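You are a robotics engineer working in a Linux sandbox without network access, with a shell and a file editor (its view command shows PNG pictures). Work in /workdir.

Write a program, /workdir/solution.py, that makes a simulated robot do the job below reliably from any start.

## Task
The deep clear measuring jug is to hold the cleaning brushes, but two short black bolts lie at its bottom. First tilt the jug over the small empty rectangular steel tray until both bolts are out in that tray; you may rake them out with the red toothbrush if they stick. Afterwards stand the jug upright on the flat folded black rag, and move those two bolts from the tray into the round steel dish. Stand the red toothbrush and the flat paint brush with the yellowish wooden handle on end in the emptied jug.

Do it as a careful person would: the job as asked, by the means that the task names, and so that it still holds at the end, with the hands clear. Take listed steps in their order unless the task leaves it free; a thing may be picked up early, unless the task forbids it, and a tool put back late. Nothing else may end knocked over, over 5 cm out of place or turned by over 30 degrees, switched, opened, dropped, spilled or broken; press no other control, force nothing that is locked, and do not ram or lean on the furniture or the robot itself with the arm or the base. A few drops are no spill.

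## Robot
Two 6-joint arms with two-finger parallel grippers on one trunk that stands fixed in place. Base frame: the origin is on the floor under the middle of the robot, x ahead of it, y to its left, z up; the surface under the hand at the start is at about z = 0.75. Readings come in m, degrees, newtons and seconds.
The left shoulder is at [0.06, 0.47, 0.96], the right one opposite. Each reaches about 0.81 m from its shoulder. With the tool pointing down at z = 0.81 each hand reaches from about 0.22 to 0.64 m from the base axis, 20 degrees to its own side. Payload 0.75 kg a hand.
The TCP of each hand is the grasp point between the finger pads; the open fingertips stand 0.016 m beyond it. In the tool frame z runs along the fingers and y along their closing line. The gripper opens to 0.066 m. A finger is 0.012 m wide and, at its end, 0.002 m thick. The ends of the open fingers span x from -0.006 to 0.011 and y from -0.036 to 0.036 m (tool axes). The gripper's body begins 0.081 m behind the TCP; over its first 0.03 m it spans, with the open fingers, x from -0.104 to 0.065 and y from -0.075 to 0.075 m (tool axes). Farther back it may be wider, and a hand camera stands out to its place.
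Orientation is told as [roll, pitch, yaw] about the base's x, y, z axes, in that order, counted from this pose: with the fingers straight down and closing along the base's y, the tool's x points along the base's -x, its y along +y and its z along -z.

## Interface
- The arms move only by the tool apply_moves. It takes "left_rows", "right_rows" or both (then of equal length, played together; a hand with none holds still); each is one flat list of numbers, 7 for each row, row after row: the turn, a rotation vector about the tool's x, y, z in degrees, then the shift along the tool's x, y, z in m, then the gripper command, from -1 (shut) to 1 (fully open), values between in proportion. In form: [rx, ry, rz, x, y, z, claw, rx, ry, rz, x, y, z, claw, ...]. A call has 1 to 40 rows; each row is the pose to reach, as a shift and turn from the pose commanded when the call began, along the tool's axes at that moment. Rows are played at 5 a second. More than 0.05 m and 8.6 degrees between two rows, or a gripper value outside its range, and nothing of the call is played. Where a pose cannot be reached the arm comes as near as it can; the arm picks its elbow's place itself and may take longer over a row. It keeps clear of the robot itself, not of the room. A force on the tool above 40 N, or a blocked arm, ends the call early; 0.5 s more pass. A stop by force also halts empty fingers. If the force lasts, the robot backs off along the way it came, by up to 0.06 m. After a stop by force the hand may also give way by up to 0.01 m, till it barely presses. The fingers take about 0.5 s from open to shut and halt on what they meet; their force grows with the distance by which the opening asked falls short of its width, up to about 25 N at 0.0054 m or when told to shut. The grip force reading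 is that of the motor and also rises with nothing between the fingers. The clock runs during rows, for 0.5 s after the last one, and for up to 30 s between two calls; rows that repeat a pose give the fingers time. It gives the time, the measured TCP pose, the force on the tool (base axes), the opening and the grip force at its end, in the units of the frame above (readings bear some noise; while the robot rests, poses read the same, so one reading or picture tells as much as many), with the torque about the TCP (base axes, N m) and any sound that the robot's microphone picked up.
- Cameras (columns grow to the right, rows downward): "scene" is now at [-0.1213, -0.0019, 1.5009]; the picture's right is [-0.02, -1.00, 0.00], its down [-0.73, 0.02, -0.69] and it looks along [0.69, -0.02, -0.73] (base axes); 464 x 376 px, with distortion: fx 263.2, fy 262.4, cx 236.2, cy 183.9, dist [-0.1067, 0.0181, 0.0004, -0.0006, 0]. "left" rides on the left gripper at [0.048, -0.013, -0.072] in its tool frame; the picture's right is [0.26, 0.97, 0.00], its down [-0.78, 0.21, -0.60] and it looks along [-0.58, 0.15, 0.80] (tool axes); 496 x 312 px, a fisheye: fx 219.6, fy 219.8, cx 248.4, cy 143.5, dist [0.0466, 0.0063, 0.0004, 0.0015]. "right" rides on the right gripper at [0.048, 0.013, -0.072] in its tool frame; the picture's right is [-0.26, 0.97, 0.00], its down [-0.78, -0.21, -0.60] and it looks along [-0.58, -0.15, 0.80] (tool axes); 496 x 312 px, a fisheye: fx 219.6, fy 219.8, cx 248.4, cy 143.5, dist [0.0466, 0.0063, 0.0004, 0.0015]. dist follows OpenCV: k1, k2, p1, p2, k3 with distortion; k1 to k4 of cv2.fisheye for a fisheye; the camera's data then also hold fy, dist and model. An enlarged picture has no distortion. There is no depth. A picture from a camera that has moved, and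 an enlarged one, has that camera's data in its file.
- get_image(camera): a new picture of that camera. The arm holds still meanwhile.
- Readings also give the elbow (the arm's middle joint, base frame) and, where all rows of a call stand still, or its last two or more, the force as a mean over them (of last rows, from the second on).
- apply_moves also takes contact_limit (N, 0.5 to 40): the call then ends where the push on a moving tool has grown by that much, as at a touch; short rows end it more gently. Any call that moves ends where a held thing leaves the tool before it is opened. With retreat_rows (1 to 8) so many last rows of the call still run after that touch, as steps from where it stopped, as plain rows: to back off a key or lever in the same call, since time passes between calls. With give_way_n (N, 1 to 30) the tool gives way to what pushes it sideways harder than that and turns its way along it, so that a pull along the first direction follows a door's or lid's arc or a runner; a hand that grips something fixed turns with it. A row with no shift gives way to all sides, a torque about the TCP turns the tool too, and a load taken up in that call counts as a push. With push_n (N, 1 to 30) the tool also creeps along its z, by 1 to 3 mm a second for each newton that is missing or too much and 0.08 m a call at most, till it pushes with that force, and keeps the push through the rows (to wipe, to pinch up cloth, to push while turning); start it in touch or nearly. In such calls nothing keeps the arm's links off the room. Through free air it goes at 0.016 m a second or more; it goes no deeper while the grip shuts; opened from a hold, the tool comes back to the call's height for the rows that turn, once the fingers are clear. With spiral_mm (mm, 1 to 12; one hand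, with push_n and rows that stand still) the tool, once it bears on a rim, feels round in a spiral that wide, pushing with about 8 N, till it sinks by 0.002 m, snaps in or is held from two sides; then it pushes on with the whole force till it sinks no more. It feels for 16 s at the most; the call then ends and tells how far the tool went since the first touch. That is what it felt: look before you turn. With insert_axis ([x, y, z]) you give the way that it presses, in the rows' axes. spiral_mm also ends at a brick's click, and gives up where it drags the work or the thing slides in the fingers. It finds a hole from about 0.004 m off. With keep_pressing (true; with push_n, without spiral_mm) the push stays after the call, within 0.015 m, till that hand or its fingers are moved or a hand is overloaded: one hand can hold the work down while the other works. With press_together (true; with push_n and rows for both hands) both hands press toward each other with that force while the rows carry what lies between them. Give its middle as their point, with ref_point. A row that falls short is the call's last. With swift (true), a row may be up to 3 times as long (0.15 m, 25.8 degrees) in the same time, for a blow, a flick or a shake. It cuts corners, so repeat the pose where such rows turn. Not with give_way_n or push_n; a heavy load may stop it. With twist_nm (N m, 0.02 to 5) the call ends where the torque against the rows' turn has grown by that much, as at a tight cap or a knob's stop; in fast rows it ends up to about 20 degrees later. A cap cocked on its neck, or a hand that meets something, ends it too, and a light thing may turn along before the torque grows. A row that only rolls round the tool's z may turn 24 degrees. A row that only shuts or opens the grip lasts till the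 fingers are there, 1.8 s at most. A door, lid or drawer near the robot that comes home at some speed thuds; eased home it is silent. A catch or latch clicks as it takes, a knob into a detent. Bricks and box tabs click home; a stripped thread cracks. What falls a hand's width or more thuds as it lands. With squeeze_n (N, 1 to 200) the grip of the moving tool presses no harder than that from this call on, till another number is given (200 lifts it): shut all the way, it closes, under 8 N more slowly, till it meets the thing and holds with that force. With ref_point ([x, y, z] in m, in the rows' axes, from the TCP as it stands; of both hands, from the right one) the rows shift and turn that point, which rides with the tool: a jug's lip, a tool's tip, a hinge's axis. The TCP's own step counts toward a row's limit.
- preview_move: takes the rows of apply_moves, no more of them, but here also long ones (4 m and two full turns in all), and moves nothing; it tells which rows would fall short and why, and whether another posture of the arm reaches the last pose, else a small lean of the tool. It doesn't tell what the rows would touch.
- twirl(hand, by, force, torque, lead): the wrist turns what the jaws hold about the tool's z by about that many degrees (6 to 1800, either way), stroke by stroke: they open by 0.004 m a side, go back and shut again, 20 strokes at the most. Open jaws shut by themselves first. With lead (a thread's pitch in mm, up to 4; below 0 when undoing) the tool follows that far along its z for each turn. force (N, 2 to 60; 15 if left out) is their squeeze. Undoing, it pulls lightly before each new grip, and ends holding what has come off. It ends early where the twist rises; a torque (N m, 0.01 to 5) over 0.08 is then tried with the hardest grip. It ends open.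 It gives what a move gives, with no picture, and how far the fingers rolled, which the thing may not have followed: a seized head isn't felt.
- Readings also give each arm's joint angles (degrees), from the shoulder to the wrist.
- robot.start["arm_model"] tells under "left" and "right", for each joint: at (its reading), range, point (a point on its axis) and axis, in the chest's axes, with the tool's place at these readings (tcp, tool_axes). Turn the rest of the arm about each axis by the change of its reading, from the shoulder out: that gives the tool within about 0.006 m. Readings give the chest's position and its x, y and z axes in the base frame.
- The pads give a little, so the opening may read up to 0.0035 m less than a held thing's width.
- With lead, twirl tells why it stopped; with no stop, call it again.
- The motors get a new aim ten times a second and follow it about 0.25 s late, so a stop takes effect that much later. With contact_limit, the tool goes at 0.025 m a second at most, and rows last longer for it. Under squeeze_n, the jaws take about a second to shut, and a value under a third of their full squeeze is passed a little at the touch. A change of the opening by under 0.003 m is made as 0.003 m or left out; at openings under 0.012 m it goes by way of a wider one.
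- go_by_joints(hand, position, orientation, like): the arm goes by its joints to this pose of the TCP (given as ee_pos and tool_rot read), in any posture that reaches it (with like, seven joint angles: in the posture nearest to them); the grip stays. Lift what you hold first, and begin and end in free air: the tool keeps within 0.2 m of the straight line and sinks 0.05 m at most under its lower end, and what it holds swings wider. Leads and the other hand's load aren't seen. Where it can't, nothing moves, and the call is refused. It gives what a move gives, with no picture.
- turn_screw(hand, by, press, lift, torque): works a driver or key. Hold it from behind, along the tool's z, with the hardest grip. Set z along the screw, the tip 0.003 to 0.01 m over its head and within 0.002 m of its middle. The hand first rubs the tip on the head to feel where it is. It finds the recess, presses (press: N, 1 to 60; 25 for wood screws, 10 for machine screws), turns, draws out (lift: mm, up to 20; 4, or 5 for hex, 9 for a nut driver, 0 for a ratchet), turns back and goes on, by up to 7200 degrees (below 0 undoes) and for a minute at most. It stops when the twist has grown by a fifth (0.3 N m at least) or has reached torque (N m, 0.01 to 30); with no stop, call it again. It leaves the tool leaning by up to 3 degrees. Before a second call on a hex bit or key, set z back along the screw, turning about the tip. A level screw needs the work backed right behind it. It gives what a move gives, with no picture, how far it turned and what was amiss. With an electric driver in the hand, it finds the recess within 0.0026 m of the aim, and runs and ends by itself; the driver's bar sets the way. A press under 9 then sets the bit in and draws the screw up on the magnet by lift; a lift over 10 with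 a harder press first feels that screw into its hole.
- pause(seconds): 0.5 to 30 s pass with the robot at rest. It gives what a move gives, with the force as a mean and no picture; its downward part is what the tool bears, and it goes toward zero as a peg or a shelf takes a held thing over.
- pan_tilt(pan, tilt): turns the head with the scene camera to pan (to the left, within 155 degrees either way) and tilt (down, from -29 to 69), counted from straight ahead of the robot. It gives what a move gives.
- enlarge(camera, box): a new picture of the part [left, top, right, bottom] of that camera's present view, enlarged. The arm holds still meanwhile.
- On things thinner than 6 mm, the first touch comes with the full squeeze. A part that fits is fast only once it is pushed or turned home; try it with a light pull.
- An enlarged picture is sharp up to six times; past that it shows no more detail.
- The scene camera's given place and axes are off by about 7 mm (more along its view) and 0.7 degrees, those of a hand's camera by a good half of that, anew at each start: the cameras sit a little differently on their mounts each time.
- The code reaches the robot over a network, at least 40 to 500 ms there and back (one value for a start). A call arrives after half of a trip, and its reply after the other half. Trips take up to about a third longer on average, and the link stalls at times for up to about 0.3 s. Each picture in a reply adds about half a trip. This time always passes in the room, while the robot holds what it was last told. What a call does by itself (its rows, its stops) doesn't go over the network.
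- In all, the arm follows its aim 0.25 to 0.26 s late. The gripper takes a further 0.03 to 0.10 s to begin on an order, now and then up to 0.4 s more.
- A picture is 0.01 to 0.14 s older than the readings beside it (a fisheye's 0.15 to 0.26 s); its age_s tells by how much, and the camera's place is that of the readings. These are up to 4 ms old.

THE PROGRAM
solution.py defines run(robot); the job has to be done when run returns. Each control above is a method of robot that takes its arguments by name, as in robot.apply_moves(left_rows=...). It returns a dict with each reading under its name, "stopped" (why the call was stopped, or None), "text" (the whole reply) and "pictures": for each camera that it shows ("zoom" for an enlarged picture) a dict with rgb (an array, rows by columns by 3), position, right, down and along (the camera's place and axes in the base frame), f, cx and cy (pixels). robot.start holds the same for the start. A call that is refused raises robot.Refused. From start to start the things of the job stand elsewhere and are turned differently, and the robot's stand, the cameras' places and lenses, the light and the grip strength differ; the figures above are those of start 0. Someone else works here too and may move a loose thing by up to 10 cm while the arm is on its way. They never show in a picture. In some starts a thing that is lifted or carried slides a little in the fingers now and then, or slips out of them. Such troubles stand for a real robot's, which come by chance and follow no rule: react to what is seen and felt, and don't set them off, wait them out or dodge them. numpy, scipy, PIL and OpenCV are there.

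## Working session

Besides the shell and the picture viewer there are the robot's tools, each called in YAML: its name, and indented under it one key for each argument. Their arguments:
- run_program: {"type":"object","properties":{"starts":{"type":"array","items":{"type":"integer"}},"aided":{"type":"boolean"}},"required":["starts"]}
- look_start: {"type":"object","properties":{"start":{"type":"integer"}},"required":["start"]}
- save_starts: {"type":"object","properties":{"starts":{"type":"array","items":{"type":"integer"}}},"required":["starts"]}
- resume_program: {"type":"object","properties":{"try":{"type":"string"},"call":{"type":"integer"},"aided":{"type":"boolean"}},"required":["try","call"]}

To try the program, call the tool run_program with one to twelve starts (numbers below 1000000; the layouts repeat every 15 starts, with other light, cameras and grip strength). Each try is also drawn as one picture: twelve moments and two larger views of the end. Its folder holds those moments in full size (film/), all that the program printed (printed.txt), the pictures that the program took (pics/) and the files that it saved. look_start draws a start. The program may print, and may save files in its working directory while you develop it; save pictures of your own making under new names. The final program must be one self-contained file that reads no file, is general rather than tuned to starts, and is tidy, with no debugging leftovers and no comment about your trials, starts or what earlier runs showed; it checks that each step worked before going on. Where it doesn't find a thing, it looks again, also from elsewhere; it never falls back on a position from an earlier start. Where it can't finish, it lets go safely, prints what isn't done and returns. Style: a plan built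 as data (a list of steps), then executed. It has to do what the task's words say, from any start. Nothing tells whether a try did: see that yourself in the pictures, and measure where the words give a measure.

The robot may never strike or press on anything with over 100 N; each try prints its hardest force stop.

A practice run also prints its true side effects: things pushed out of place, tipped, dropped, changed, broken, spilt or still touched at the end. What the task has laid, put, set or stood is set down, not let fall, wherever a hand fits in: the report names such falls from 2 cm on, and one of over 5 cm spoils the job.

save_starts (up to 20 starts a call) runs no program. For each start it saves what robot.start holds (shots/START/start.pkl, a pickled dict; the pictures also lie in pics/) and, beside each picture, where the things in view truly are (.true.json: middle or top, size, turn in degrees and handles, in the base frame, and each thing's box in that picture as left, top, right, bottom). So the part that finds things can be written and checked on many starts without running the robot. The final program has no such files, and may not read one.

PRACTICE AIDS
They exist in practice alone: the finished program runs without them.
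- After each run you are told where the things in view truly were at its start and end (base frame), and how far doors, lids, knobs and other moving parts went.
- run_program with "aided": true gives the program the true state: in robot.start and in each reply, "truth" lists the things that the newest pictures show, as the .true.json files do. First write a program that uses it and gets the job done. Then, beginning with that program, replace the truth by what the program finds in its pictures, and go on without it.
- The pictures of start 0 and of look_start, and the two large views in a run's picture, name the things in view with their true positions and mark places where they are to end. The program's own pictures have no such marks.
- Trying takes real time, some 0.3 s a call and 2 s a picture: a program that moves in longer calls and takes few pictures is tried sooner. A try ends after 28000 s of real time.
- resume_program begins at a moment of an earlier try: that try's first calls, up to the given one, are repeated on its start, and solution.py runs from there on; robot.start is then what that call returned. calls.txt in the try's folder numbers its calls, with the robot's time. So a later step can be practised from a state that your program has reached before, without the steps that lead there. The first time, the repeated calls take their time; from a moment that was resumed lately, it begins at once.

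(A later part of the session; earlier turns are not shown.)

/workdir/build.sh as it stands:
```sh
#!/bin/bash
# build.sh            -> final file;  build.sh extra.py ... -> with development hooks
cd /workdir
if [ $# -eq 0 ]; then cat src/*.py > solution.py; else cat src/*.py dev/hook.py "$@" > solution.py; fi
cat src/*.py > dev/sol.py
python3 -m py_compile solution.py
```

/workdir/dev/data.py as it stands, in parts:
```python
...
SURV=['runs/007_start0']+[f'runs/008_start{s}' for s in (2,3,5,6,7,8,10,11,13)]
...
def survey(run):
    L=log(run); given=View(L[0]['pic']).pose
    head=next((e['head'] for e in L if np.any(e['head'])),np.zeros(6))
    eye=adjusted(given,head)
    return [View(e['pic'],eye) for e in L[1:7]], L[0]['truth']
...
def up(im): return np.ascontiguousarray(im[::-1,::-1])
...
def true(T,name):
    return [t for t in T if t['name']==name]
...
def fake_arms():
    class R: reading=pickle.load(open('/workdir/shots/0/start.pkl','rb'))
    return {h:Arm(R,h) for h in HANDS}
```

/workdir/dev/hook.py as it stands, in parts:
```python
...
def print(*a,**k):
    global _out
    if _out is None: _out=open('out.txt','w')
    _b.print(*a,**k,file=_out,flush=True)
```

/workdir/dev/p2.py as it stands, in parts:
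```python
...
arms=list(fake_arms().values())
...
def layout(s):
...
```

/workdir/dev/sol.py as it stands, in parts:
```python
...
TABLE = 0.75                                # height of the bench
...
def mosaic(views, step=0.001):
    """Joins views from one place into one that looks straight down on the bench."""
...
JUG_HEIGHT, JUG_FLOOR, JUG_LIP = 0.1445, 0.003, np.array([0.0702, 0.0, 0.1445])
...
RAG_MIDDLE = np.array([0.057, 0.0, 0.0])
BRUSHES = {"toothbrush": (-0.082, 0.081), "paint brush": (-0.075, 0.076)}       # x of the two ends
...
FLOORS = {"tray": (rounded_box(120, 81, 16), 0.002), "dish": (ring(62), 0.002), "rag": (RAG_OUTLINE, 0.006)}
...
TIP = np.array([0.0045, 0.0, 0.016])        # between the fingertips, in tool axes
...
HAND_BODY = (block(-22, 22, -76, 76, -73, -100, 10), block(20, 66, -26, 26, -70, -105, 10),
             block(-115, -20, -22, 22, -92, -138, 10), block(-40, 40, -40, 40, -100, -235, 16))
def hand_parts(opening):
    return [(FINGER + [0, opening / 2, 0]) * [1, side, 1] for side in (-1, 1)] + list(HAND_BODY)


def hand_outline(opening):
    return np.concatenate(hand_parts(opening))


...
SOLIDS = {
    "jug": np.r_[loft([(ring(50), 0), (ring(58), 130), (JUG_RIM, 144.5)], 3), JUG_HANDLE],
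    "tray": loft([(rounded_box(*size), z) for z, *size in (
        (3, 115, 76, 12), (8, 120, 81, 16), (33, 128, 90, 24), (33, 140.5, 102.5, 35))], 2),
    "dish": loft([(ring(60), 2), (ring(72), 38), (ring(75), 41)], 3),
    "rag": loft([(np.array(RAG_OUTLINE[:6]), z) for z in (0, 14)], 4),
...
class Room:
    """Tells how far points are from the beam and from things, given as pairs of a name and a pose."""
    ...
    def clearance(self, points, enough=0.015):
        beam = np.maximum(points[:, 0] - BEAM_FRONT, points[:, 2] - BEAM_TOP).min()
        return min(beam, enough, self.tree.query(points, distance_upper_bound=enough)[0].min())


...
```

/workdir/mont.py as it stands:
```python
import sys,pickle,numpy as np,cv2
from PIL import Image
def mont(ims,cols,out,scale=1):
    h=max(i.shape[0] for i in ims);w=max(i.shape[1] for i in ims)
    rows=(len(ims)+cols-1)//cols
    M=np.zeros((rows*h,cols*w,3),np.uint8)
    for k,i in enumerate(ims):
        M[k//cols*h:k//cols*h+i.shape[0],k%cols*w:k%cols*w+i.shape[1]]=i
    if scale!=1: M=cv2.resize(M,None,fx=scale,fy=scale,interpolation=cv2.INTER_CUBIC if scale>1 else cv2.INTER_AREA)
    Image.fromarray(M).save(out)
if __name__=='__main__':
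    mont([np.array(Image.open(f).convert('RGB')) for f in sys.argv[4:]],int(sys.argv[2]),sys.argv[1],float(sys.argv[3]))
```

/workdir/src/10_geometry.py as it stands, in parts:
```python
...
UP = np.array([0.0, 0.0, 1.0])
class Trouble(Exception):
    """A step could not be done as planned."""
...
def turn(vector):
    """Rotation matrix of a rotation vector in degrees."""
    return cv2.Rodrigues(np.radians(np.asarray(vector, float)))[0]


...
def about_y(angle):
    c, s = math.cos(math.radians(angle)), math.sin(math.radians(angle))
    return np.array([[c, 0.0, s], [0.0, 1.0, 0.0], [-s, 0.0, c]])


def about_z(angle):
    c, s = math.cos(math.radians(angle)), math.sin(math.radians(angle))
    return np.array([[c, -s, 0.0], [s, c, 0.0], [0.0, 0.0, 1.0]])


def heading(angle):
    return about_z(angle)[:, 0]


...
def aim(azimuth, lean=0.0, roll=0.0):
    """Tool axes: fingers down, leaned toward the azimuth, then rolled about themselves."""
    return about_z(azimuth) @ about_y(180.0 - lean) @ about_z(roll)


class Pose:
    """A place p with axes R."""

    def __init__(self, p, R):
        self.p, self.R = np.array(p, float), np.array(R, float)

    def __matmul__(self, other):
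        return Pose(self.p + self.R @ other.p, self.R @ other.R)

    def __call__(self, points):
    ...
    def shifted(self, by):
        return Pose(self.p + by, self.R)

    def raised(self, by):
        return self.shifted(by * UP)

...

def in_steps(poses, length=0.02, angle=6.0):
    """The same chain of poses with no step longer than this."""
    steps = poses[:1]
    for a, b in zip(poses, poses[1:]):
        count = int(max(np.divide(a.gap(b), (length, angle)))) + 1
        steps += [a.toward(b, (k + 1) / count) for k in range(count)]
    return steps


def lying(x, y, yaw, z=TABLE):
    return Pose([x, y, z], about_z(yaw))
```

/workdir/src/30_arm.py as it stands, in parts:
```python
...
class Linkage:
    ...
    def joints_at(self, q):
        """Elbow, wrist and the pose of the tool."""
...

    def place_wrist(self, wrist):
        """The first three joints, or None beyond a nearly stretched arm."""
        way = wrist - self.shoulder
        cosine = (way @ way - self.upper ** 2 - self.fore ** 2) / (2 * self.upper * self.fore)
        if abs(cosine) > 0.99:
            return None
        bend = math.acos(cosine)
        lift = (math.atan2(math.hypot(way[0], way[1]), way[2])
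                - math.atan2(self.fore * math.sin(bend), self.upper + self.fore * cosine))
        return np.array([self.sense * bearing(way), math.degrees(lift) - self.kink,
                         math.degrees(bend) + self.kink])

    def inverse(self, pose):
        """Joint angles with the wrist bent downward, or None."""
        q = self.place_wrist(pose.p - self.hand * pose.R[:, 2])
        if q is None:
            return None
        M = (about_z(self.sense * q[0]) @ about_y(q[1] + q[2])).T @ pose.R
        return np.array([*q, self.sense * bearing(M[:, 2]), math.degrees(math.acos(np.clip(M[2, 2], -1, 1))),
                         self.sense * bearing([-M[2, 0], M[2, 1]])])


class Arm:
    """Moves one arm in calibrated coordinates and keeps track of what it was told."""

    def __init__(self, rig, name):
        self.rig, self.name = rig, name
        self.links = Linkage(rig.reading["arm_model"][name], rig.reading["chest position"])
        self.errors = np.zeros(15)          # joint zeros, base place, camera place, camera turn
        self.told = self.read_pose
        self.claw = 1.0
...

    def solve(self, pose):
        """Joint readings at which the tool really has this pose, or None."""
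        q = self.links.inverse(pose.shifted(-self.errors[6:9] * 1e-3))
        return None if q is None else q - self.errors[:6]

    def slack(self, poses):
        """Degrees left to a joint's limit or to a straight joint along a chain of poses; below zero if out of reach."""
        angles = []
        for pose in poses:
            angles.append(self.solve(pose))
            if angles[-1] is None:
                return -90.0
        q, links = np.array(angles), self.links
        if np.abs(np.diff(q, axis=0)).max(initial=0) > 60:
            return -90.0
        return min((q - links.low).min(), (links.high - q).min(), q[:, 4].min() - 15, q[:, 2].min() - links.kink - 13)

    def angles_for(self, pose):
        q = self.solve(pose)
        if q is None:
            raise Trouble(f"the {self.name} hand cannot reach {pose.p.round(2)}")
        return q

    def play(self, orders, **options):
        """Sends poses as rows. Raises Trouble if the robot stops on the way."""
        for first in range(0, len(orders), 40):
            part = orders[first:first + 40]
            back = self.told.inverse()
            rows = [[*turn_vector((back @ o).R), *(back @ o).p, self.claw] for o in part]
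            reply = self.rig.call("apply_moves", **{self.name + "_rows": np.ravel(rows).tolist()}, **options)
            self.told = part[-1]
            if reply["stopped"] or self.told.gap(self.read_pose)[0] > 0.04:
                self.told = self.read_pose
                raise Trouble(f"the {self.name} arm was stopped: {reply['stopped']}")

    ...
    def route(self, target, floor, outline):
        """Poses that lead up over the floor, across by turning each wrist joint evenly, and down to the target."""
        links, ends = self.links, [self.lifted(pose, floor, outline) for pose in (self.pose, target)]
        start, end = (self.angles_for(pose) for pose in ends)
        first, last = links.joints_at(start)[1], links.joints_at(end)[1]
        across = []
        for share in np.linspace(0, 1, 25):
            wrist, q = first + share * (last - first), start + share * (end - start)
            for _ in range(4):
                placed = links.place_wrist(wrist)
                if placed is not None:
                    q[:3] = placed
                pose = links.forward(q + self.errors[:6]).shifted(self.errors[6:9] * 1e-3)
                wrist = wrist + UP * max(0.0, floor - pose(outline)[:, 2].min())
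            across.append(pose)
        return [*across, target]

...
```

```bash
cd /workdir && ls runs shots/0 shots/0/pics start0/pics v; cat shots/0/pics/*scene*.true.json | head -c 3500; cat dev/e8.py dev/e6.py
```

```text
runs:
002_start0
003_start6
004_start0
005_start0
006_start0
006_start1
006_start4
007_start0
008_start10
008_start11
008_start13
008_start2
008_start3
008_start5
008_start6
008_start7
008_start8
009_start0
010_start15
011_start15

shots/0:
pics
start.pkl

shots/0/pics:
000_left.json
000_left.png
000_left.true.json
000_right.json
000_right.png
000_right.true.json
000_scene.json
000_scene.png
000_scene.true.json

start0/pics:
000_left.json
000_left.png
000_right.json
000_right.png
000_scene.json
000_scene.png

v:
a.png
b.png
fing.pkl
map.png
{"time_s": 0.0, "things": [{"name": "measuring jug", "centre": [0.45, -0.115, 0.822], "size": [0.173, 0.12, 0.145], "yaw": -90.0, "tilt": 0, "foot_top_z": [0.75, 0.895], "handles": [[0.45, -0.195, 0.83]], "box": [244, 172, 295, 223]}, {"name": "small steel tray", "centre": [0.43, -0.38, 0.766], "size": [0.205, 0.281, 0.033], "yaw": -90.0, "tilt": 0, "foot_top_z": [0.75, 0.783], "box": [306, 180, 381, 246]}, {"name": "folded dark rag", "centre": [0.397, 0.259, 0.757], "size": [0.28, 0.128, 0.014], "yaw": -101.0, "tilt": 0, "foot_top_z": [0.75, 0.764], "box": [126, 209, 200, 244]}, {"name": "short bolt", "centre": [0.45, -0.092, 0.759], "size": [0.023, 0.011, 0.012], "yaw": -90.0, "tilt": 8, "foot_top_z": [0.751, 0.767]}, {"name": "steel parts dish", "centre": [0.725, -0.239, 0.771], "size": [0.15, 0.146, 0.042], "yaw": -97.0, "tilt": 0, "foot_top_z": [0.75, 0.792], "box": [271, 143, 307, 170]}, {"name": "short bolt", "centre": [0.45, -0.132, 0.759], "size": [0.023, 0.011, 0.012], "yaw": -90.0, "tilt": 8, "foot_top_z":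 [0.751, 0.767]}, {"name": "old toothbrush", "centre": [0.34, -0.191, 0.757], "size": [0.163, 0.012, 0.015], "yaw": -90.0, "tilt": 0, "foot_top_z": [0.75, 0.765], "box": [267, 234, 316, 239]}, {"name": "parts brush", "centre": [0.27, -0.205, 0.754], "size": [0.15, 0.028, 0.009], "yaw": -125.0, "tilt": 1, "foot_top_z": [0.749, 0.76], "box": [278, 243, 325, 272]}, {"name": "green cloth", "centre": [0.437, -0.605, 0.762], "corners": [[0.543, -0.57, 0.758], [0.398, -0.525, 0.753], [0.346, -0.63, 0.751], [0.48, -0.67, 0.754]], "top_z": 0.792, "own_corners": [[0.346, -0.63, 0.751], [0.424, -0.682, 0.751], [0.491, -0.572, 0.751], [0.333, -0.575, 0.751]], "lies_open": 0.46, "box": [373, 189, 419, 236]}]}def lerp(poses,step=0.02,spin=6):
    out=[poses[0]]
    for a,b in zip(poses,poses[1:]):
        d,g=a.gap(b); n=int(max(d/step,g/spin))+1
        out+=[a.toward(b,(k+1)/n) for k in range(n)]
    return out
def tr(tag,rig):
    T=_LOG[-1]['truth'] or []
    print(tag,[(t['name'][:9],t['centre'],t['yaw'],t['tilt']) for t in T if t['name'] in('measuring jug','short bolt')])

def run(robot):
    rig=Rig(robot)
    try:
        m=mosaic(rig.calibrate())
        J=search(m,'jug',Grid((0.35,0.55,-0.2,0.15),0.0015))[0]; T=search(m,'tray',Grid((0.35,0.55,-0.45,-0.1),0.003))[0]
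        arm=rig.arms['right']
        lip=np.array([JUG_SPOUT,0,JUG_HEIGHT])
        def side(lean,roll,depth):
            R=aim(0,lean,roll); return Pose(np.array([0.008,0.0575,JUG_HEIGHT-depth])-R@TIP,R)
        def B(lean,roll):
            R=aim(-90,lean,roll); return Pose(np.array([-0.0955,0,0.10])-R@(TIP-[0,0,0.012]),R)
        for name,G,az,op,worst in (('side45',side(45,0,0.028),90,0.04,100),('side55',side(55,0,0.022),90,0.04,100),('B70',B(70,0),40,0.028,125)):
            box=J([[x,y,z] for x in(-.11,.08) for y in(-.07,.07) for z in(0,.15)])
            g=J@G; over=g.shifted([0,0,0.08]-0.05*g.R[:,2])
            print(name,'slack',arm.slack(g)); _logged.tag=name
            arm.set_opening(op); arm.travel(over,CRUISE-0.03,hand_outline(op))
            J=search(rig.look('scene',box),'jug',Grid.around(J.p,0.02,0.0015))[0]; g=J@G; pre=g.shifted(-0.05*g.R[:,2]); print('J',J.p,J.yaw,'clear',Room([('jug',J)]).clearance(g(hand_outline(op))))
            arm.follow(lerp([arm.pose,pre]),0.015); arm.settle(pre); arm.follow(lerp([pre,g]),0.015); arm.settle(g)
            arm.claw=-1; arm.play([arm.told]*5,squeeze_n=200)
            def note(what):
                rig.look('scene',(arm.pose@G.inverse())([[x,y,z] for x in(-.11,.08) for y in(-.07,.07) for z in(0,.15)]))
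                t=[t for t in _LOG[-1]['truth'] if t['name']=='measuring jug']; t=t[0] if t else dict(tilt=0,yaw=0,centre=[0,0,0]); P=arm.pose@G.inverse()
                print('RESULT',name,what,rig.reading['right_finger_force'],arm.opening,'tilt',t['tilt'],round(P.tilt),'off',((t['centre']-P([-0.015,0,0.072]))*1e3).round())
                return t['tilt']
            note('shut')
            lift=g.shifted([0,0,0.07]); arm.follow(lerp([g,lift]),0.015); note('lift')
            def pour(t):
                R=about_z(az)@about_y(t); h=np.interp(t,[0,60,90,110,150],[0.21,0.12,0.07,0.05,0.04])
                return Pose(T.p+[0,0,h]-0.03*heading(az)-R@lip,R)@G
            print('RESULT slack',[(t,round(arm.slack(pour(t)))) for t in range(0,151,15)])
            arm.follow(lerp([lift,pour(0)]),0.02); arm.follow([pour(x) for x in np.linspace(0,worst,14)],0.02,5)
            t0=note('worst')
            for sq in (20,16,12,9,7,5):
                arm.play([arm.told]*6,squeeze_n=sq)
                if abs(note(sq)-t0)>5: break
            arm.play([arm.told]*4,squeeze_n=200)
            arm.follow([pour(x) for x in np.linspace(worst,0,14)],0.02,7); note('back')
            arm.follow(lerp([pour(0),lift,g.shifted([0,0,0.002])]),0.015); arm.set_opening(op); arm.follow(lerp([g,pre,over]))
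    except Trouble as e: print('TROUBLE',e)
    finally: _save()
def lerp(poses,step=0.02,spin=6):
    out=[poses[0]]
    for a,b in zip(poses,poses[1:]):
        d,g=a.gap(b); n=int(max(d/step,g/spin))+1
        out+=[a.toward(b,(k+1)/n) for k in range(n)]
    return out
def tr(tag,rig):
    T=_LOG[-1]['truth'] or []
    print(tag,[(t['name'][:9],t['centre'],t['yaw'],t['tilt']) for t in T if t['name'] in('measuring jug','short bolt')])
def run(robot):
    rig=Rig(robot)
    try:
        m=mosaic(rig.calibrate())
        th={n:search(m,n,Grid(BENCH,KINDS[n].step))[0] for n in('jug','tray','rag')}
        J,T=th['jug'],th['tray']; print('jug',J.p,J.yaw,'tray',T.p,T.yaw)
        arm=rig.arms['right']
        R=aim(0,68,180); G=Pose(np.array([-0.078,0,0.134])-R@np.array([0.0045,0,0.008]),R)
        g=J@G; pre=g.shifted(-0.05*g.R[:,2]); over=pre.shifted([0,0,0.07])
        print('slack',arm.slack(g),arm.solve(g),'clear',Room(th.items()).clearance(g(hand_outline(0.055))))
        box=J([[x,y,z] for x in(-.11,.08) for y in(-.07,.07) for z in(0,.15)])
        top=J([[x,y,z] for x in(-.11,.08) for y in(-.07,.07) for z in(.12,.15)])
        for az,lean in((20,30),(90,10),(140,40)):
            _logged.tag='model'
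            R=aim(az,lean,180 if az>30 else 0); P=Pose(J.p+[0,0,0.25]-0.03*R[:,2]-0.07*R[:,0]*(az>30),R)
            if arm.slack(P)>0: arm.travel(P,CRUISE-0.01,hand_outline(0.066)); rig.call('pause',seconds=0.5); rig.look('right',box)
        _logged.tag='over'
        arm.travel(over,CRUISE-0.03,hand_outline(0.066)); rig.look('right')
        arm.follow(lerp([arm.pose,pre])); arm.settle(pre); _logged.tag='pre'; rig.look('right'); rig.look('right',top)
        arm.follow(lerp([arm.pose,g]),0.015); arm.settle(g); _logged.tag='at'; rig.look('right'); rig.look('scene',box)
        arm.set_opening(0); _logged.tag='shut'; rig.look('right'); rig.look('scene',box); tr('shut',rig)
        lift=g.shifted([0,0,0.07]); arm.follow(lerp([g,lift]),0.015); _logged.tag='lift'; rig.look('right'); rig.look('scene',box+[0,0,0.07]); tr('lift',rig)
        lip=np.array([JUG_SPOUT,0,JUG_HEIGHT]); az=90
        def pour(t):
            R=about_z(az)@about_y(t); h=np.interp(t,[0,60,90,110,150],[0.21,0.11,0.045,0.025,0.02])
            return Pose(T.p+[0,0,h]+0.0*heading(az)-R@lip,R)@G
        print([(t,round(arm.slack(pour(t)))) for t in range(0,151,15)])
        arm.follow(lerp([lift,pour(0)]),0.02)
        last=0
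        for t in(60,90,105,115,125,135,145):
            arm.follow([pour(x) for x in np.linspace(last,t,8)],0.02,5); last=t; _logged.tag=f'pour{t}'
            rig.look('right'); rig.look('scene',T([[x,y,z] for x in(-.15,.15) for y in(-.2,.15) for z in(0,.15)])); tr(f'pour{t}',rig)
        arm.follow([pour(x) for x in np.linspace(last,0,20)],0.03,7); _logged.tag='back'; rig.look('right'); rig.look('scene');tr('back',rig)
        arm.follow(lerp([pour(0),lift,g.shifted([0,0,0.002])]),0.015); arm.set_opening(0.06); arm.follow(lerp([g,pre,over])); 
        for lean,roll,h in((0,0,0.12),(0,0,0.07)):
            arm.travel(Pose(T.p+[0,0,h+0.1],aim(20,lean,roll)),CRUISE-0.01,hand_outline(0.066)); arm.follow([Pose(T.p+[0,0,h],aim(20,lean,roll))]); _logged.tag='tray'; rig.call('pause',seconds=0.5)
            rig.look('right'); rig.look('right',T([[x,y,0] for x in(-.14,.14) for y in(-.1,.1)]))
        arm.follow([Pose(T.p+[0,0,0.22],aim(20))]); rig.park('right'); rig.look('scene',T([[x,y,z] for x in(-.14,.14) for y in(-.1,.1) for z in(0,.03)])); tr('end',rig)
    except Trouble as e: print('TROUBLE',e)
    finally: _save()
```

View /workdir/start0/pics/000_scene.png

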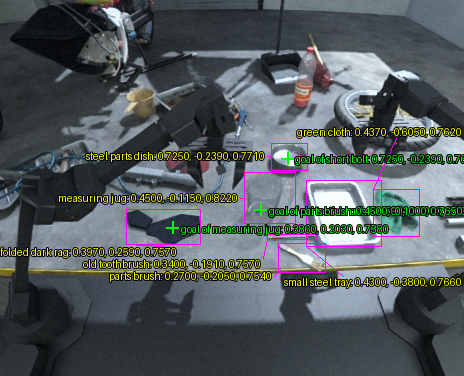

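```bash
cd /workdir/dev && cat > p3.py <<'E'
from p2 import *
for s in range(15):
    th=layout(s); print(s,' | '.join(f"{n[:5]} {p.p[0]:.2f},{p.p[1]:.2f},{p.yaw:.0f}" for n,p in th.items()), 'goal',th['rag'](RAG_MIDDLE)[:2].round(2))
a=arms[0]; print(a.links.shoulder,a.links.upper,a.links.fore,a.links.hand,a.links.low,a.links.high,a.links.kink,a.links.sense)
E
python3 p3.py
```

```text
0 jug 0.45,-0.10,90 | tray 0.43,-0.38,0 | dish 0.72,-0.24,-97 | rag 0.40,0.26,-101 | tooth 0.34,-0.19,-90 | paint 0.27,-0.20,-125 goal [0.39 0.2 ]
1 jug 0.45,0.00,90 | tray 0.43,-0.28,0 | dish 0.63,-0.04,134 | rag 0.35,0.32,-55 | tooth 0.28,0.01,150 | paint 0.26,-0.17,-112 goal [0.38 0.27]
2 jug 0.45,-0.10,90 | tray 0.43,-0.38,0 | dish 0.71,-0.18,-47 | rag 0.36,0.16,18 | tooth 0.34,-0.19,-90 | paint 0.28,-0.26,-90 goal [0.42 0.18]
3 jug 0.45,0.00,90 | tray 0.43,-0.28,0 | dish 0.71,-0.21,-90 | rag 0.35,0.34,-61 | tooth 0.28,-0.04,-125 | paint 0.24,-0.23,-89 goal [0.38 0.29]
4 jug 0.45,0.00,90 | tray 0.43,-0.28,0 | dish 0.63,-0.07,11 | rag 0.36,0.29,-129 | tooth 0.29,0.01,141 | paint 0.28,-0.11,-155 goal [0.32 0.25]
5 jug 0.45,0.00,90 | tray 0.43,-0.28,0 | dish 0.64,-0.07,-93 | rag 0.34,0.28,167 | tooth 0.29,0.04,0 | paint 0.28,-0.12,176 goal [0.29 0.29]
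6 jug 0.45,0.00,90 | tray 0.47,-0.27,-93 | dish 0.71,-0.15,-125 | rag 0.35,0.28,-33 | tooth 0.34,-0.09,-90 | paint 0.28,-0.11,90 goal [0.4  0.25]
7 jug 0.45,0.00,90 | tray 0.43,-0.28,0 | dish 0.70,-0.15,81 | rag 0.38,0.22,6 | tooth 0.34,-0.08,-84 | paint 0.28,-0.10,-140 goal [0.44 0.22]
8 jug 0.45,-0.10,90 | tray 0.43,-0.38,0 | dish 0.71,-0.18,132 | rag 0.36,0.15,164 | tooth 0.29,-0.10,128 | paint 0.25,-0.30,-89 goal [0.3  0.17]
9 jug 0.45,-0.05,90 | tray 0.43,-0.33,0 | dish 0.72,-0.22,21 | rag 0.35,0.15,-24 | tooth 0.34,-0.14,-90 | paint 0.26,-0.16,-93 goal [0.4  0.13]
10 jug 0.45,-0.10,90 | tray 0.43,-0.38,0 | dish 0.74,-0.26,-90 | rag 0.34,0.14,-75 | tooth 0.29,-0.11,-146 | paint 0.28,-0.26,-90 goal [0.35 0.09]
11 jug 0.45,0.10,90 | tray 0.43,-0.18,0 | dish 0.61,0.06,-92 | rag 0.33,0.44,-80 | tooth 0.34,0.01,-90 | paint 0.27,0.02,130 goal [0.34 0.38]
12 jug 0.45,-0.05,90 | tray 0.43,-0.33,0 | dish 0.62,-0.09,-169 | rag 0.36,0.13,179 | tooth 0.29,-0.05,132 | paint 0.28,-0.21,-90 goal [0.3  0.13]
13 jug 0.45,-0.10,90 | tray 0.43,-0.38,0 | dish 0.71,-0.17,-26 | rag 0.40,0.24,-109 | tooth 0.29,-0.11,166 | paint 0.28,-0.26,-90 goal [0.38 0.18]
14 jug 0.45,0.00,90 | tray 0.43,-0.28,0 | dish 0.63,-0.04,3 | rag 0.45,0.23,-87 | tooth 0.34,-0.09,-90 | paint 0.29,-0.09,-83 goal [0.45 0.17]
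[ 0.06 -0.47  0.96] 0.30589962405991933 0.2999444948653 0.19971091607621255 [-175. -104.    2. -175. -105. -175.] [175.  70. 178. 175. 126. 175.] 11.233016474043346 1.0
```

```bash
cd /workdir/dev && cat > p4.py <<'E'
from data import *
ims=[]
for r in (SURV[0],SURV[3],SURV[8],SURV[5]):
    v,T=survey(r); m=mosaic(v); ims.append(up(m.rgb))
mont(ims,2,'/workdir/v/a.png',0.62)
E
python3 p4.py
```

```text
(no output)
```

View /workdir/v/a.png

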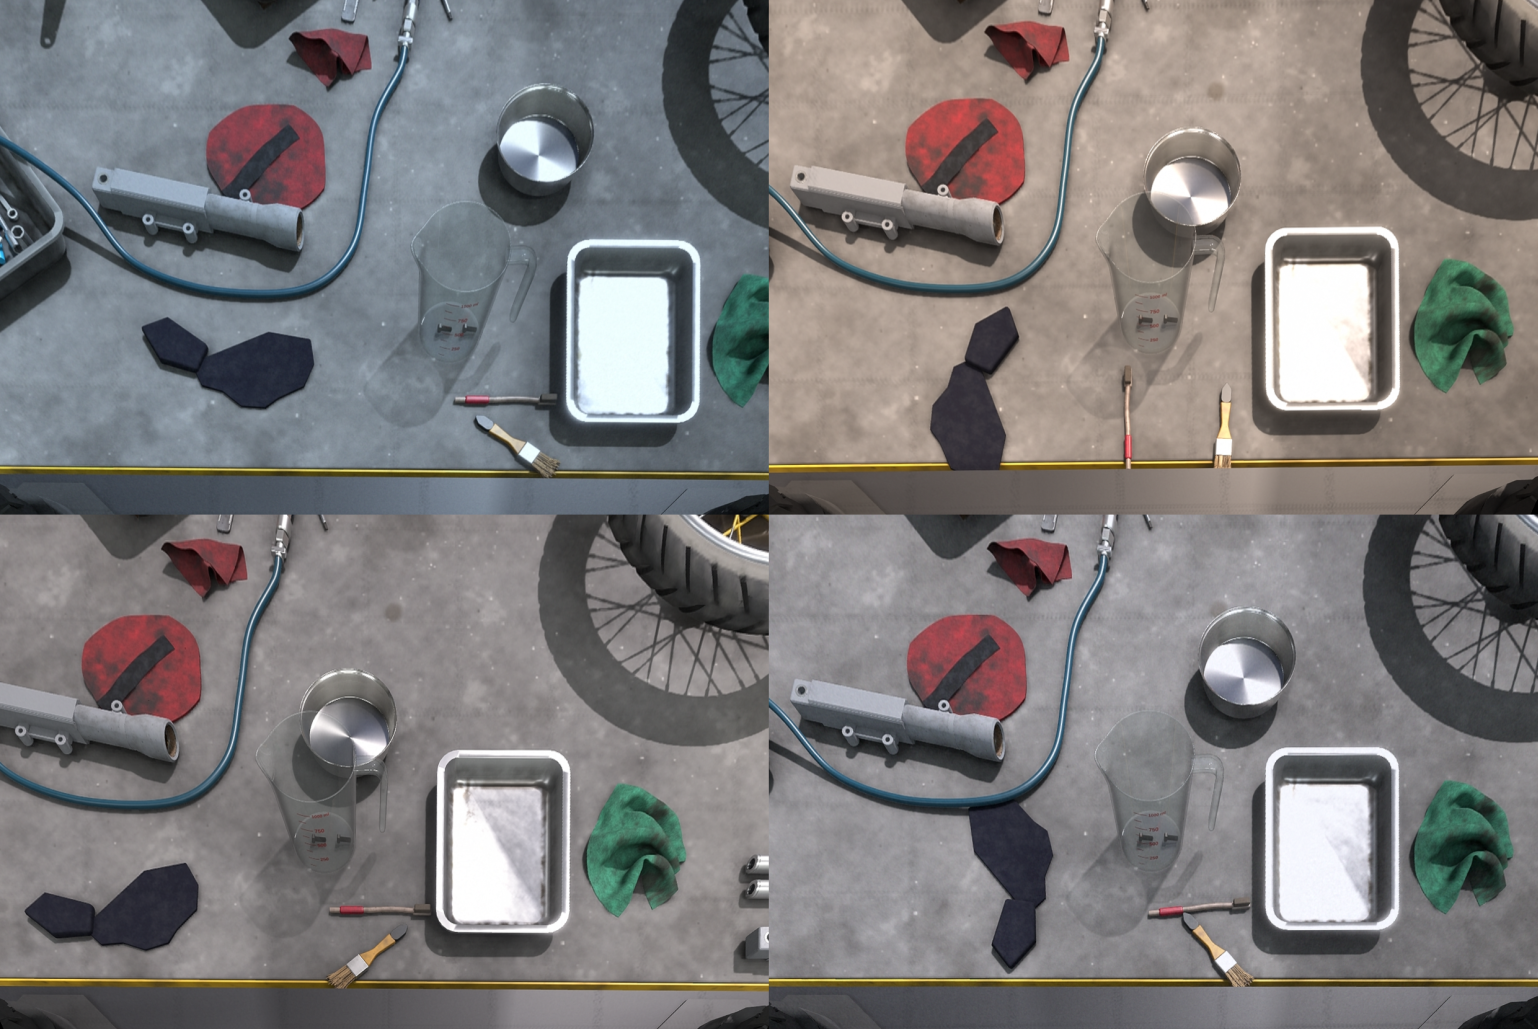

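```bash
cd /workdir && cp -r src /tmp/src_bak1 && python3 - <<'E'
import re
def sub(f,a,b):
    s=open(f).read(); assert s.count(a)==1,(f,a,s.count(a)); open(f,'w').write(s.replace(a,b))
g='src/10_geometry.py'
sub(g,'"""A place p with axes R."""','"""A place p with axes R, or an array of them."""')
sub(g,'''        return Pose(self.p + self.R @ other.p, self.R @ other.R)
''','''        return Pose(self.p + (self.R @ other.p[..., None])[..., 0], self.R @ other.R)

    def __getitem__(self, index):
        return Pose(self.p[index], self.R[index])
''')
sub(g,'''def in_steps(''','''def stacked(poses):
    return Pose([pose.p for pose in poses], [pose.R for pose in poses])


def in_steps(''')
a='src/30_arm.py'
s=open(a).read()
i=s.index('    def place_wrist'); j=s.index('class Arm:')
s=s[:i]+'''    def place_wrist(self, wrist):
        """The first three joints; out of reach, the elbow is straight."""
        x, y, z = (wrist - self.shoulder).T
        cosine = (x * x + y * y + z * z - self.upper ** 2 - self.fore ** 2) / (2 * self.upper * self.fore)
        bend = np.arccos(np.clip(cosine, -1, 1))
        lift = np.arctan2(np.hypot(x, y), z) - np.arctan2(self.fore * np.sin(bend), self.upper + self.fore * np.cos(bend))
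        return np.degrees([self.sense * np.arctan2(y, x), lift, bend]).T + [0, -self.kink, self.kink]

    def inverse(self, pose):
        """Joint angles with the wrist bent downward."""
        axes = pose.R.reshape(-1, 3, 3)
        q = self.place_wrist(pose.p.reshape(-1, 3) - self.hand * axes[..., 2])
        fore = Rotation.from_euler("ZY", np.c_[self.sense * q[:, 0], q[:, 1] + q[:, 2]], degrees=True).as_matrix()
        M = np.swapaxes(fore, 1, 2) @ axes
        wrist = np.degrees([self.sense * np.arctan2(M[:, 1, 2], M[:, 0, 2]), np.arccos(np.clip(M[:, 2, 2], -1, 1)),
                            self.sense * np.arctan2(M[:, 2, 1], -M[:, 2, 0])])
        return np.c_[q, wrist.T].reshape(*pose.p.shape[:-1], 6)


'''+s[j:]
i=s.index('    def solve(self'); j=s.index('    def play(self')
s=s[:i]+'''    def solve(self, pose):
        """Joint readings at which the tool really has this pose."""
        return self.links.inverse(pose.shifted(-self.errors[6:9] * 1e-3)) - self.errors[:6]

    def slack(self, chains):
        """Degrees left to a joint's limit or to a straight joint along chains of poses; below zero if out of reach."""
        q, links = self.solve(chains), self.links
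        least = np.maximum(links.low, [-180, -180, links.kink + links.errors_margin, -180, 15, -180])
        jumps = np.abs(np.diff(q, axis=-2)).max((-1, -2), initial=0)
        return np.where(jumps > 60, -90.0, np.minimum(q - least, links.high - q).min((-1, -2)))

    def angles_for(self, pose):
        q = self.solve(pose)
        if q[2] + self.errors[2] < self.links.kink + 3:
            raise Trouble(f"the {self.name} hand cannot reach {pose.p.round(2)}")
        return q

    def forearm(self, pose):
        """Points on the middle line of the forearm with the tool at this pose."""
        elbow, wrist, _ = self.links.joints_at(self.links.inverse(pose))
        return np.linspace(wrist, elbow, 12)

'''.replace('links.errors_margin','13')+s[j:]
s=s.replace('''                placed = links.place_wrist(wrist)
                if placed is not None:
                    q[:3] = placed
''','''                q[:3] = links.place_wrist(wrist)
''')
open(a,'w').write(s)
E
cat > src/60_planning.py <<'E'
# ---------------------------------------------------------------- grasps and ways

Grasp = namedtuple("Grasp", "pose opening cost")            # the tool's pose in the thing's own axes
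Hold = namedtuple("Hold", "arm name grasp")
Ways = namedtuple("Ways", "poses cost")                     # for each way, a thing's poses from the approach to the aim
HOVER = 0.045                               # a hand looks once more from this far over its aim
TIGHT, ROOMY = 0.003, 0.010                 # the least clearance, and the one beyond which more is of no use


def fingertips_at(point, axes):
    return Pose(point - axes @ TIP, axes)


def resting_grasp(x, axes, opening, cost):
    """A grasp of a flat thing at x along it, with the fingers down on what it lies on."""
    pose = fingertips_at([x, 0.0, 0.0], axes)
    return Grasp(pose.raised(-pose(np.concatenate(hand_parts(opening)[:2]))[:, 2].min()), opening, cost)


def jug_grasps():
    """Pinches of the wall: the jug hangs upright from them, and the wall's curve keeps it from turning."""
    for round_by, way, lean, roll in itertools.product((0, -30, 30), (1, -1), (45, 25), (180, 0)):
        axes = turn([-3.4, 0, 0]) @ aim(90 - 90 * way, lean, roll)
        pinch = fingertips_at([way * lean * 0.00045, 0.055, JUG_HEIGHT - 0.030], axes)
        cost = 0.2 * (roll == 0) + 0.2 * (lean < 45) + abs(round_by) / 100
        for side in (0, 180):
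            yield Grasp(lying(0, 0, side + round_by, 0) @ pinch, 0.038, cost)


def brush_grasps(name):
    """Grasps near the end of the handle and, only to shift a brush, nearer to its middle."""
    for lean, sideways in itertools.product((40, 47, 30), (0, -10, 10)):
        cost = abs(lean - 40) / 50 + abs(sideways) / 15
        yield resting_grasp(BRUSHES[name][0] + 0.021, turn([sideways, 0, 0]) @ aim(0, lean), 0.032, cost)
    for x, lean, sideways, roll in itertools.product((-0.04, -0.015), (0, -20, 20), (0, -10, 10), (0, 180)):
        yield resting_grasp(x, turn([sideways, 0, 0]) @ aim(0, lean, roll), 0.03, 1 + abs(sideways) / 15)


def bolt_grasps():
    for askew, opening, cost in ((0, 0.028, 0), (0, 0.02, 0.3), (25, 0.028, 0.5), (-25, 0.028, 0.5), (90, 0.036, 0.8)):
        for lean, roll in itertools.product((0, -20, 20, -35, 35), (0, 180)):
            yield resting_grasp(0.0, aim(askew, lean, roll), opening, cost + abs(lean) / 60)


GRASPS = {"jug": list(jug_grasps()), "bolt": list(bolt_grasps()), **{name: list(brush_grasps(name)) for name in BRUSHES}}


def from_above(aims, height=HOVER):
    """Ways straight down to aims, given as pairs of a pose and a cost."""
    poses, costs = zip(*aims)
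    lifts = stacked([lying(0, 0, 0, z) for z in np.linspace(height, 0, int(height / 0.03) + 2)])
    return Ways(lifts @ stacked(poses)[:, None], np.array(costs))


def pouring_ways(tray, most):
    """Ways to tip the jug over its spout by so many degrees, the lip low over the tray."""
    def tipped(azimuth, tilt):
        axes = about_z(azimuth) @ about_y(tilt)
        height = np.interp(tilt, (0, 25, 60, 90, 110), (0.205, 0.18, 0.12, 0.05, 0.03))
        return Pose(tray.p - 0.03 * heading(azimuth) + height * UP - axes @ JUG_LIP, axes)

    azimuths = np.arange(0, 360, 10)
    return Ways(stacked([stacked([tipped(a, tilt) for tilt in np.linspace(0, most, 11)]) for a in azimuths]),
                0.3 * np.abs(np.sin(np.radians(azimuths - tray.yaw))))


def rag_ways(rag):
    """Ways to stand the jug on the middle of the rag's wide part."""
    return from_above((lying(*rag(RAG_MIDDLE)[:2], yaw, TABLE + FLOORS["rag"][1]), 0) for yaw in range(0, 360, 10))


def basin_ways(basin):
    """Ways to bring a bolt down to the floor of the dish or the tray."""
    return from_above(((Pose(basin.p + [ahead, aside, 0.010], about_z(yaw) @ about_y(pitch)), abs(pitch) / 100 - 5 * ahead)
                       for ahead, aside in itertools.product((-0.02, 0.0, 0.015), (-0.018, 0.018))
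                       for yaw, pitch in itertools.product(range(0, 360, 15), range(-60, 61, 10))), 0.055)


def standing(name, foot, toward, lean, facing):
    """The pose of a brush on its bristles, leaning toward one azimuth and with its upper side to another."""
    axes = turn(lean * heading(toward + 90)) @ about_z(facing) @ about_y(90)
    return Pose(foot - axes @ [BRUSHES[name][1], 0.0, 0.0045], axes)


def jug_ways(jug, name):
    """Ways to lower a brush into the jug until its bristles nearly touch the floor."""
    def aims():
        for gap, facing, turned in itertools.product((0.003, 0.012), range(0, 360, 15), range(0, 360, 45)):
            for lean, shift, cost in ((14, 0.0, 0.0), (14, -0.014, 0.2), (5, 0.016, 0.3)):
                foot = jug.p + (JUG_FLOOR + gap) * UP + shift * heading(facing + turned)
                yield standing(name, foot, facing + turned, lean, facing) , cost + 40 * gap

    return from_above(aims(), JUG_HEIGHT + 0.02)


def spare_ways(name, home, room):
    """Ways to set a thing aside on the bare strip of the bench from the jug's first place to the front."""
    spots = [lying(home[0] - back, home[1] + aside, yaw) for back in (0.0, 0.05, 0.1) for aside in (0.0, -0.05, 0.05)
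             for yaw in range(0, 360, 20)]
    return from_above((spot, 1 - room.clearance(spot(SOLIDS[name][::5]), 0.04) / 0.04) for spot in spots)


def carried(hold):
    """The hand and what it holds, in tool axes."""
    load = SOLIDS[hold.name]
    return np.r_[hand_outline(hold.grasp.opening), hold.grasp.pose.inverse()(load[::len(load) // 600 + 1])]


def comfort(arm, chains):
    """Up to one for chains of tool poses that keep the joints off their limits."""
    slack = arm.slack(chains)
    return np.where(slack > 4, np.minimum(slack, 20) / 20, -np.inf)


def freedom(arm, poses, outline, room, wanted=0.0):
    """Up to one for a chain of tool poses with room all round; minus infinity unless it is more than wanted."""
    body, clear = np.concatenate(HAND_BODY)[::3], ROOMY
    for pose in poses[::-1]:
        clear = min(clear, room.clearance(pose(outline), ROOMY), pose(body)[:, 2].min() - TABLE - 0.006)
        if clear < max(TIGHT, wanted * ROOMY):
            return -np.inf
    forearms = np.concatenate([arm.forearm(pose) for pose in (poses[0], poses[-1])])
    return clear / ROOMY if room.clearance(forearms, 0.06) > 0.045 else -np.inf


def best_way(hold, ways, room, least=-np.inf):
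    """The tool's poses on the best way and its merit; no poses if none has more merit than the least."""
    chains, outline, chosen = ways.poses @ hold.grasp.pose, carried(hold), None
    eases = comfort(hold.arm, chains) - ways.cost
    for k in np.argsort(-eases):
        if eases[k] + 1 <= least + 0.02:
            break
        merit = eases[k] + freedom(hold.arm, chains[k], outline, room, least - eases[k])
        if merit > least:
            least, chosen = merit, chains[k]
    return chosen, least


def possible_holds(arms, name, pose, room):
    """The holds with which a thing at this pose can be taken, each after its merit, the best one first."""
    grasps, holds = GRASPS[name], []
    ways = from_above((pose @ grasp.pose, grasp.cost) for grasp in grasps)
    for arm in arms:
        for grasp, poses, ease in zip(grasps, ways.poses, comfort(arm, ways.poses) - ways.cost):
            if ease > -np.inf:
                holds.append((ease + freedom(arm, poses, hand_outline(grasp.opening), room), Hold(arm, name, grasp)))
    return sorted((pair for pair in holds if pair[0] > -np.inf), key=lambda pair: -pair[0])


def best_hold(arms, name, pose, ways, room, least=-np.inf):
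    """The hold that best takes a thing from this pose along one of the ways, or None, and its merit."""
    chosen = None
    for merit, hold in possible_holds(arms, name, pose, room):
        poses, finish = best_way(hold, ways, room, max(least - merit, 0.3))
        if poses is not None:
            least, chosen = merit + finish, hold
    return chosen, least
E
./build.sh; cat > dev/p2.py <<'E'
from data import *
import time,json
arms=list(fake_arms().values())
NAMES={'jug':'measuring jug','tray':'small steel tray','dish':'steel parts dish','rag':'folded dark rag','toothbrush':'old toothbrush','paint brush':'parts brush'}
def layout(s):
    T=json.load(open(glob.glob(f'/workdir/shots/{s}/**/*scene*.true.json',recursive=True)[0]))
    if isinstance(T,dict): T=T.get('things',T)
    th={}
    for n in NAMES:
        t=true(T,NAMES[n])[0]; c=np.array(t['centre']); y=t['yaw']
        if n=='jug': c=c-0.015*heading(y); y+=180
        if n=='tray': y+=90
        th[n]=lying(c[0],c[1],y)
    return th
def desc(h):
    z=h.grasp.pose.R[:,2]; return f"{h.arm.name[0]} z={z.round(2)} p={(h.grasp.pose.p*1e3).round()} up={h.grasp.pose.R[2,0]>0:d}"
def plan(th,name,ways,at=None):
    t0=time.time(); room=Room([(n,p) for n,p in th.items() if n!=name])
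    h,m=best_hold(arms,name,at or th[name],ways,room)
    if not h: print(f'   {name[:5]} NONE {time.time()-t0:.0f}s',[(round(m,1),desc(h)) for m,h in possible_holds(arms,name,at or th[name],room)[:1]]); return None
    w,f=best_way(h,ways,room); P=w[-1]@h.grasp.pose.inverse()
    print(f"   {name[:5]} {desc(h)} pick {m-f:.1f} fin {f:.1f} free {freedom(h.arm,w,carried(h),room):.1f} toolz {w[-1].R[:,2].round(1)} z {P.p[2]:.3f} {time.time()-t0:.0f}s")
    return P
if __name__=='__main__':
  for s in map(int,sys.argv[1:]):
    th=layout(s); print(s)
    plan(th,'jug',pouring_ways(th['tray'],125))
    th['jug']=plan(th,'jug',rag_ways(th['rag'])) or rag_ways(th['rag']).poses[0,-1]
    plan(th,'bolt',basin_ways(th['dish']),th['tray']@lying(0.03,0.02,40,0.002))
    for b in BRUSHES:
        P=plan(th,b,jug_ways(th['jug'],b)) or plan(th,b,jug_ways(th['jug'],b),lying(0.38,0,-90)); th[b]=P or th[b]
E
cd dev; time python3 p2.py 0 3 11
```

```text
0
   jug r z=[ 0.71  0.04 -0.71] p=[  6. -55. 123.] up=1 pick 2.0 fin 1.7 free 1.0 toolz [-0.5  0.9 -0.2] z 0.920 0s
   jug l z=[-0.71 -0.04 -0.71] p=[ -6.  55. 123.] up=1 pick 2.0 fin 2.0 free 1.0 toolz [-0.7 -0.2 -0.7] z 0.756 0s
   bolt r z=[-0.31 -0.14 -0.94] p=[ 1.  1. 17.] up=0 pick 1.2 fin 1.0 free 0.9 toolz [ 0.6  0.1 -0.8] z 0.760 2s
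   tooth l z=[ 0.64  0.   -0.77] p=[-68.   0.  16.] up=0 pick 1.6 fin 1.9 free 1.0 toolz [-0.4 -0.4 -0.8] z 0.840 1s
   paint NONE 2s [(np.float64(1.0), 'r z=[ 0.  0. -1.] p=[-45.  -0.  16.] up=1')]
   paint NONE 20s [(np.float64(1.0), 'r z=[-0.34  0.   -0.94] p=[-5.  0. 15.] up=1')]
3
   jug r z=[ 0.71 -0.04 -0.71] p=[  6.  55. 123.] up=1 pick 1.9 fin 1.8 free 1.0 toolz [ 0.7 -0.7 -0.2] z 0.920 0s
   jug l z=[-0.71 -0.04 -0.71] p=[ -6.  55. 123.] up=1 pick 1.9 fin 2.0 free 1.0 toolz [-0.7 -0.2 -0.7] z 0.756 0s
   bolt r z=[ 0.  0. -1.] p=[ 4.  0. 16.] up=0 pick 2.0 fin 0.4 free 0.5 toolz [ 0.6  0.  -0.8] z 0.760 2s
   tooth l z=[ 0.64  0.   -0.77] p=[-68.   0.  16.] up=0 pick 2.0 fin 1.9 free 1.0 toolz [-0.3 -0.5 -0.8] z 0.840 1s
   paint NONE 0s [(np.float64(0.3), 'r z=[ 0.   -0.17 -0.98] p=[-36.   3.  19.] up=0')]
   paint l z=[ 0.5   0.   -0.87] p=[-58.   0.  17.] up=0 pick 1.6 fin 1.0 free 0.4 toolz [-0.4 -0.6 -0.7] z 0.835 5s
11
   jug r z=[ 0.71 -0.04 -0.71] p=[  6.  55. 123.] up=1 pick 2.0 fin 1.8 free 1.0 toolz [ 0.8 -0.6 -0.2] z 0.920 0s
   jug l z=[-0.71  0.04 -0.71] p=[ -6. -55. 123.] up=1 pick 2.0 fin 2.0 free 1.0 toolz [-0.7  0.  -0.7] z 0.756 0s
   bolt NONE 0s [(np.float64(2.0), 'r z=[ 0.  0. -1.] p=[ 4.  0. 16.] up=0')]
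   tooth l z=[ 0.73  0.   -0.68] p=[-70.   0.  16.] up=0 pick 1.8 fin 1.9 free 1.0 toolz [-0.3 -0.3 -0.9] z 0.840 1s
   paint NONE 14s [(np.float64(1.8), 'r z=[ 0.5   0.   -0.87] p=[-58.   0.  17.] up=0')]
   paint l z=[ 0.73  0.   -0.68] p=[-63.   0.  16.] up=0 pick 1.8 fin 1.0 free 0.4 toolz [-0.3 -0.3 -0.9] z 0.835 5s
real	0m54.056s
user	0m53.390s
sys	0m0.756s
```

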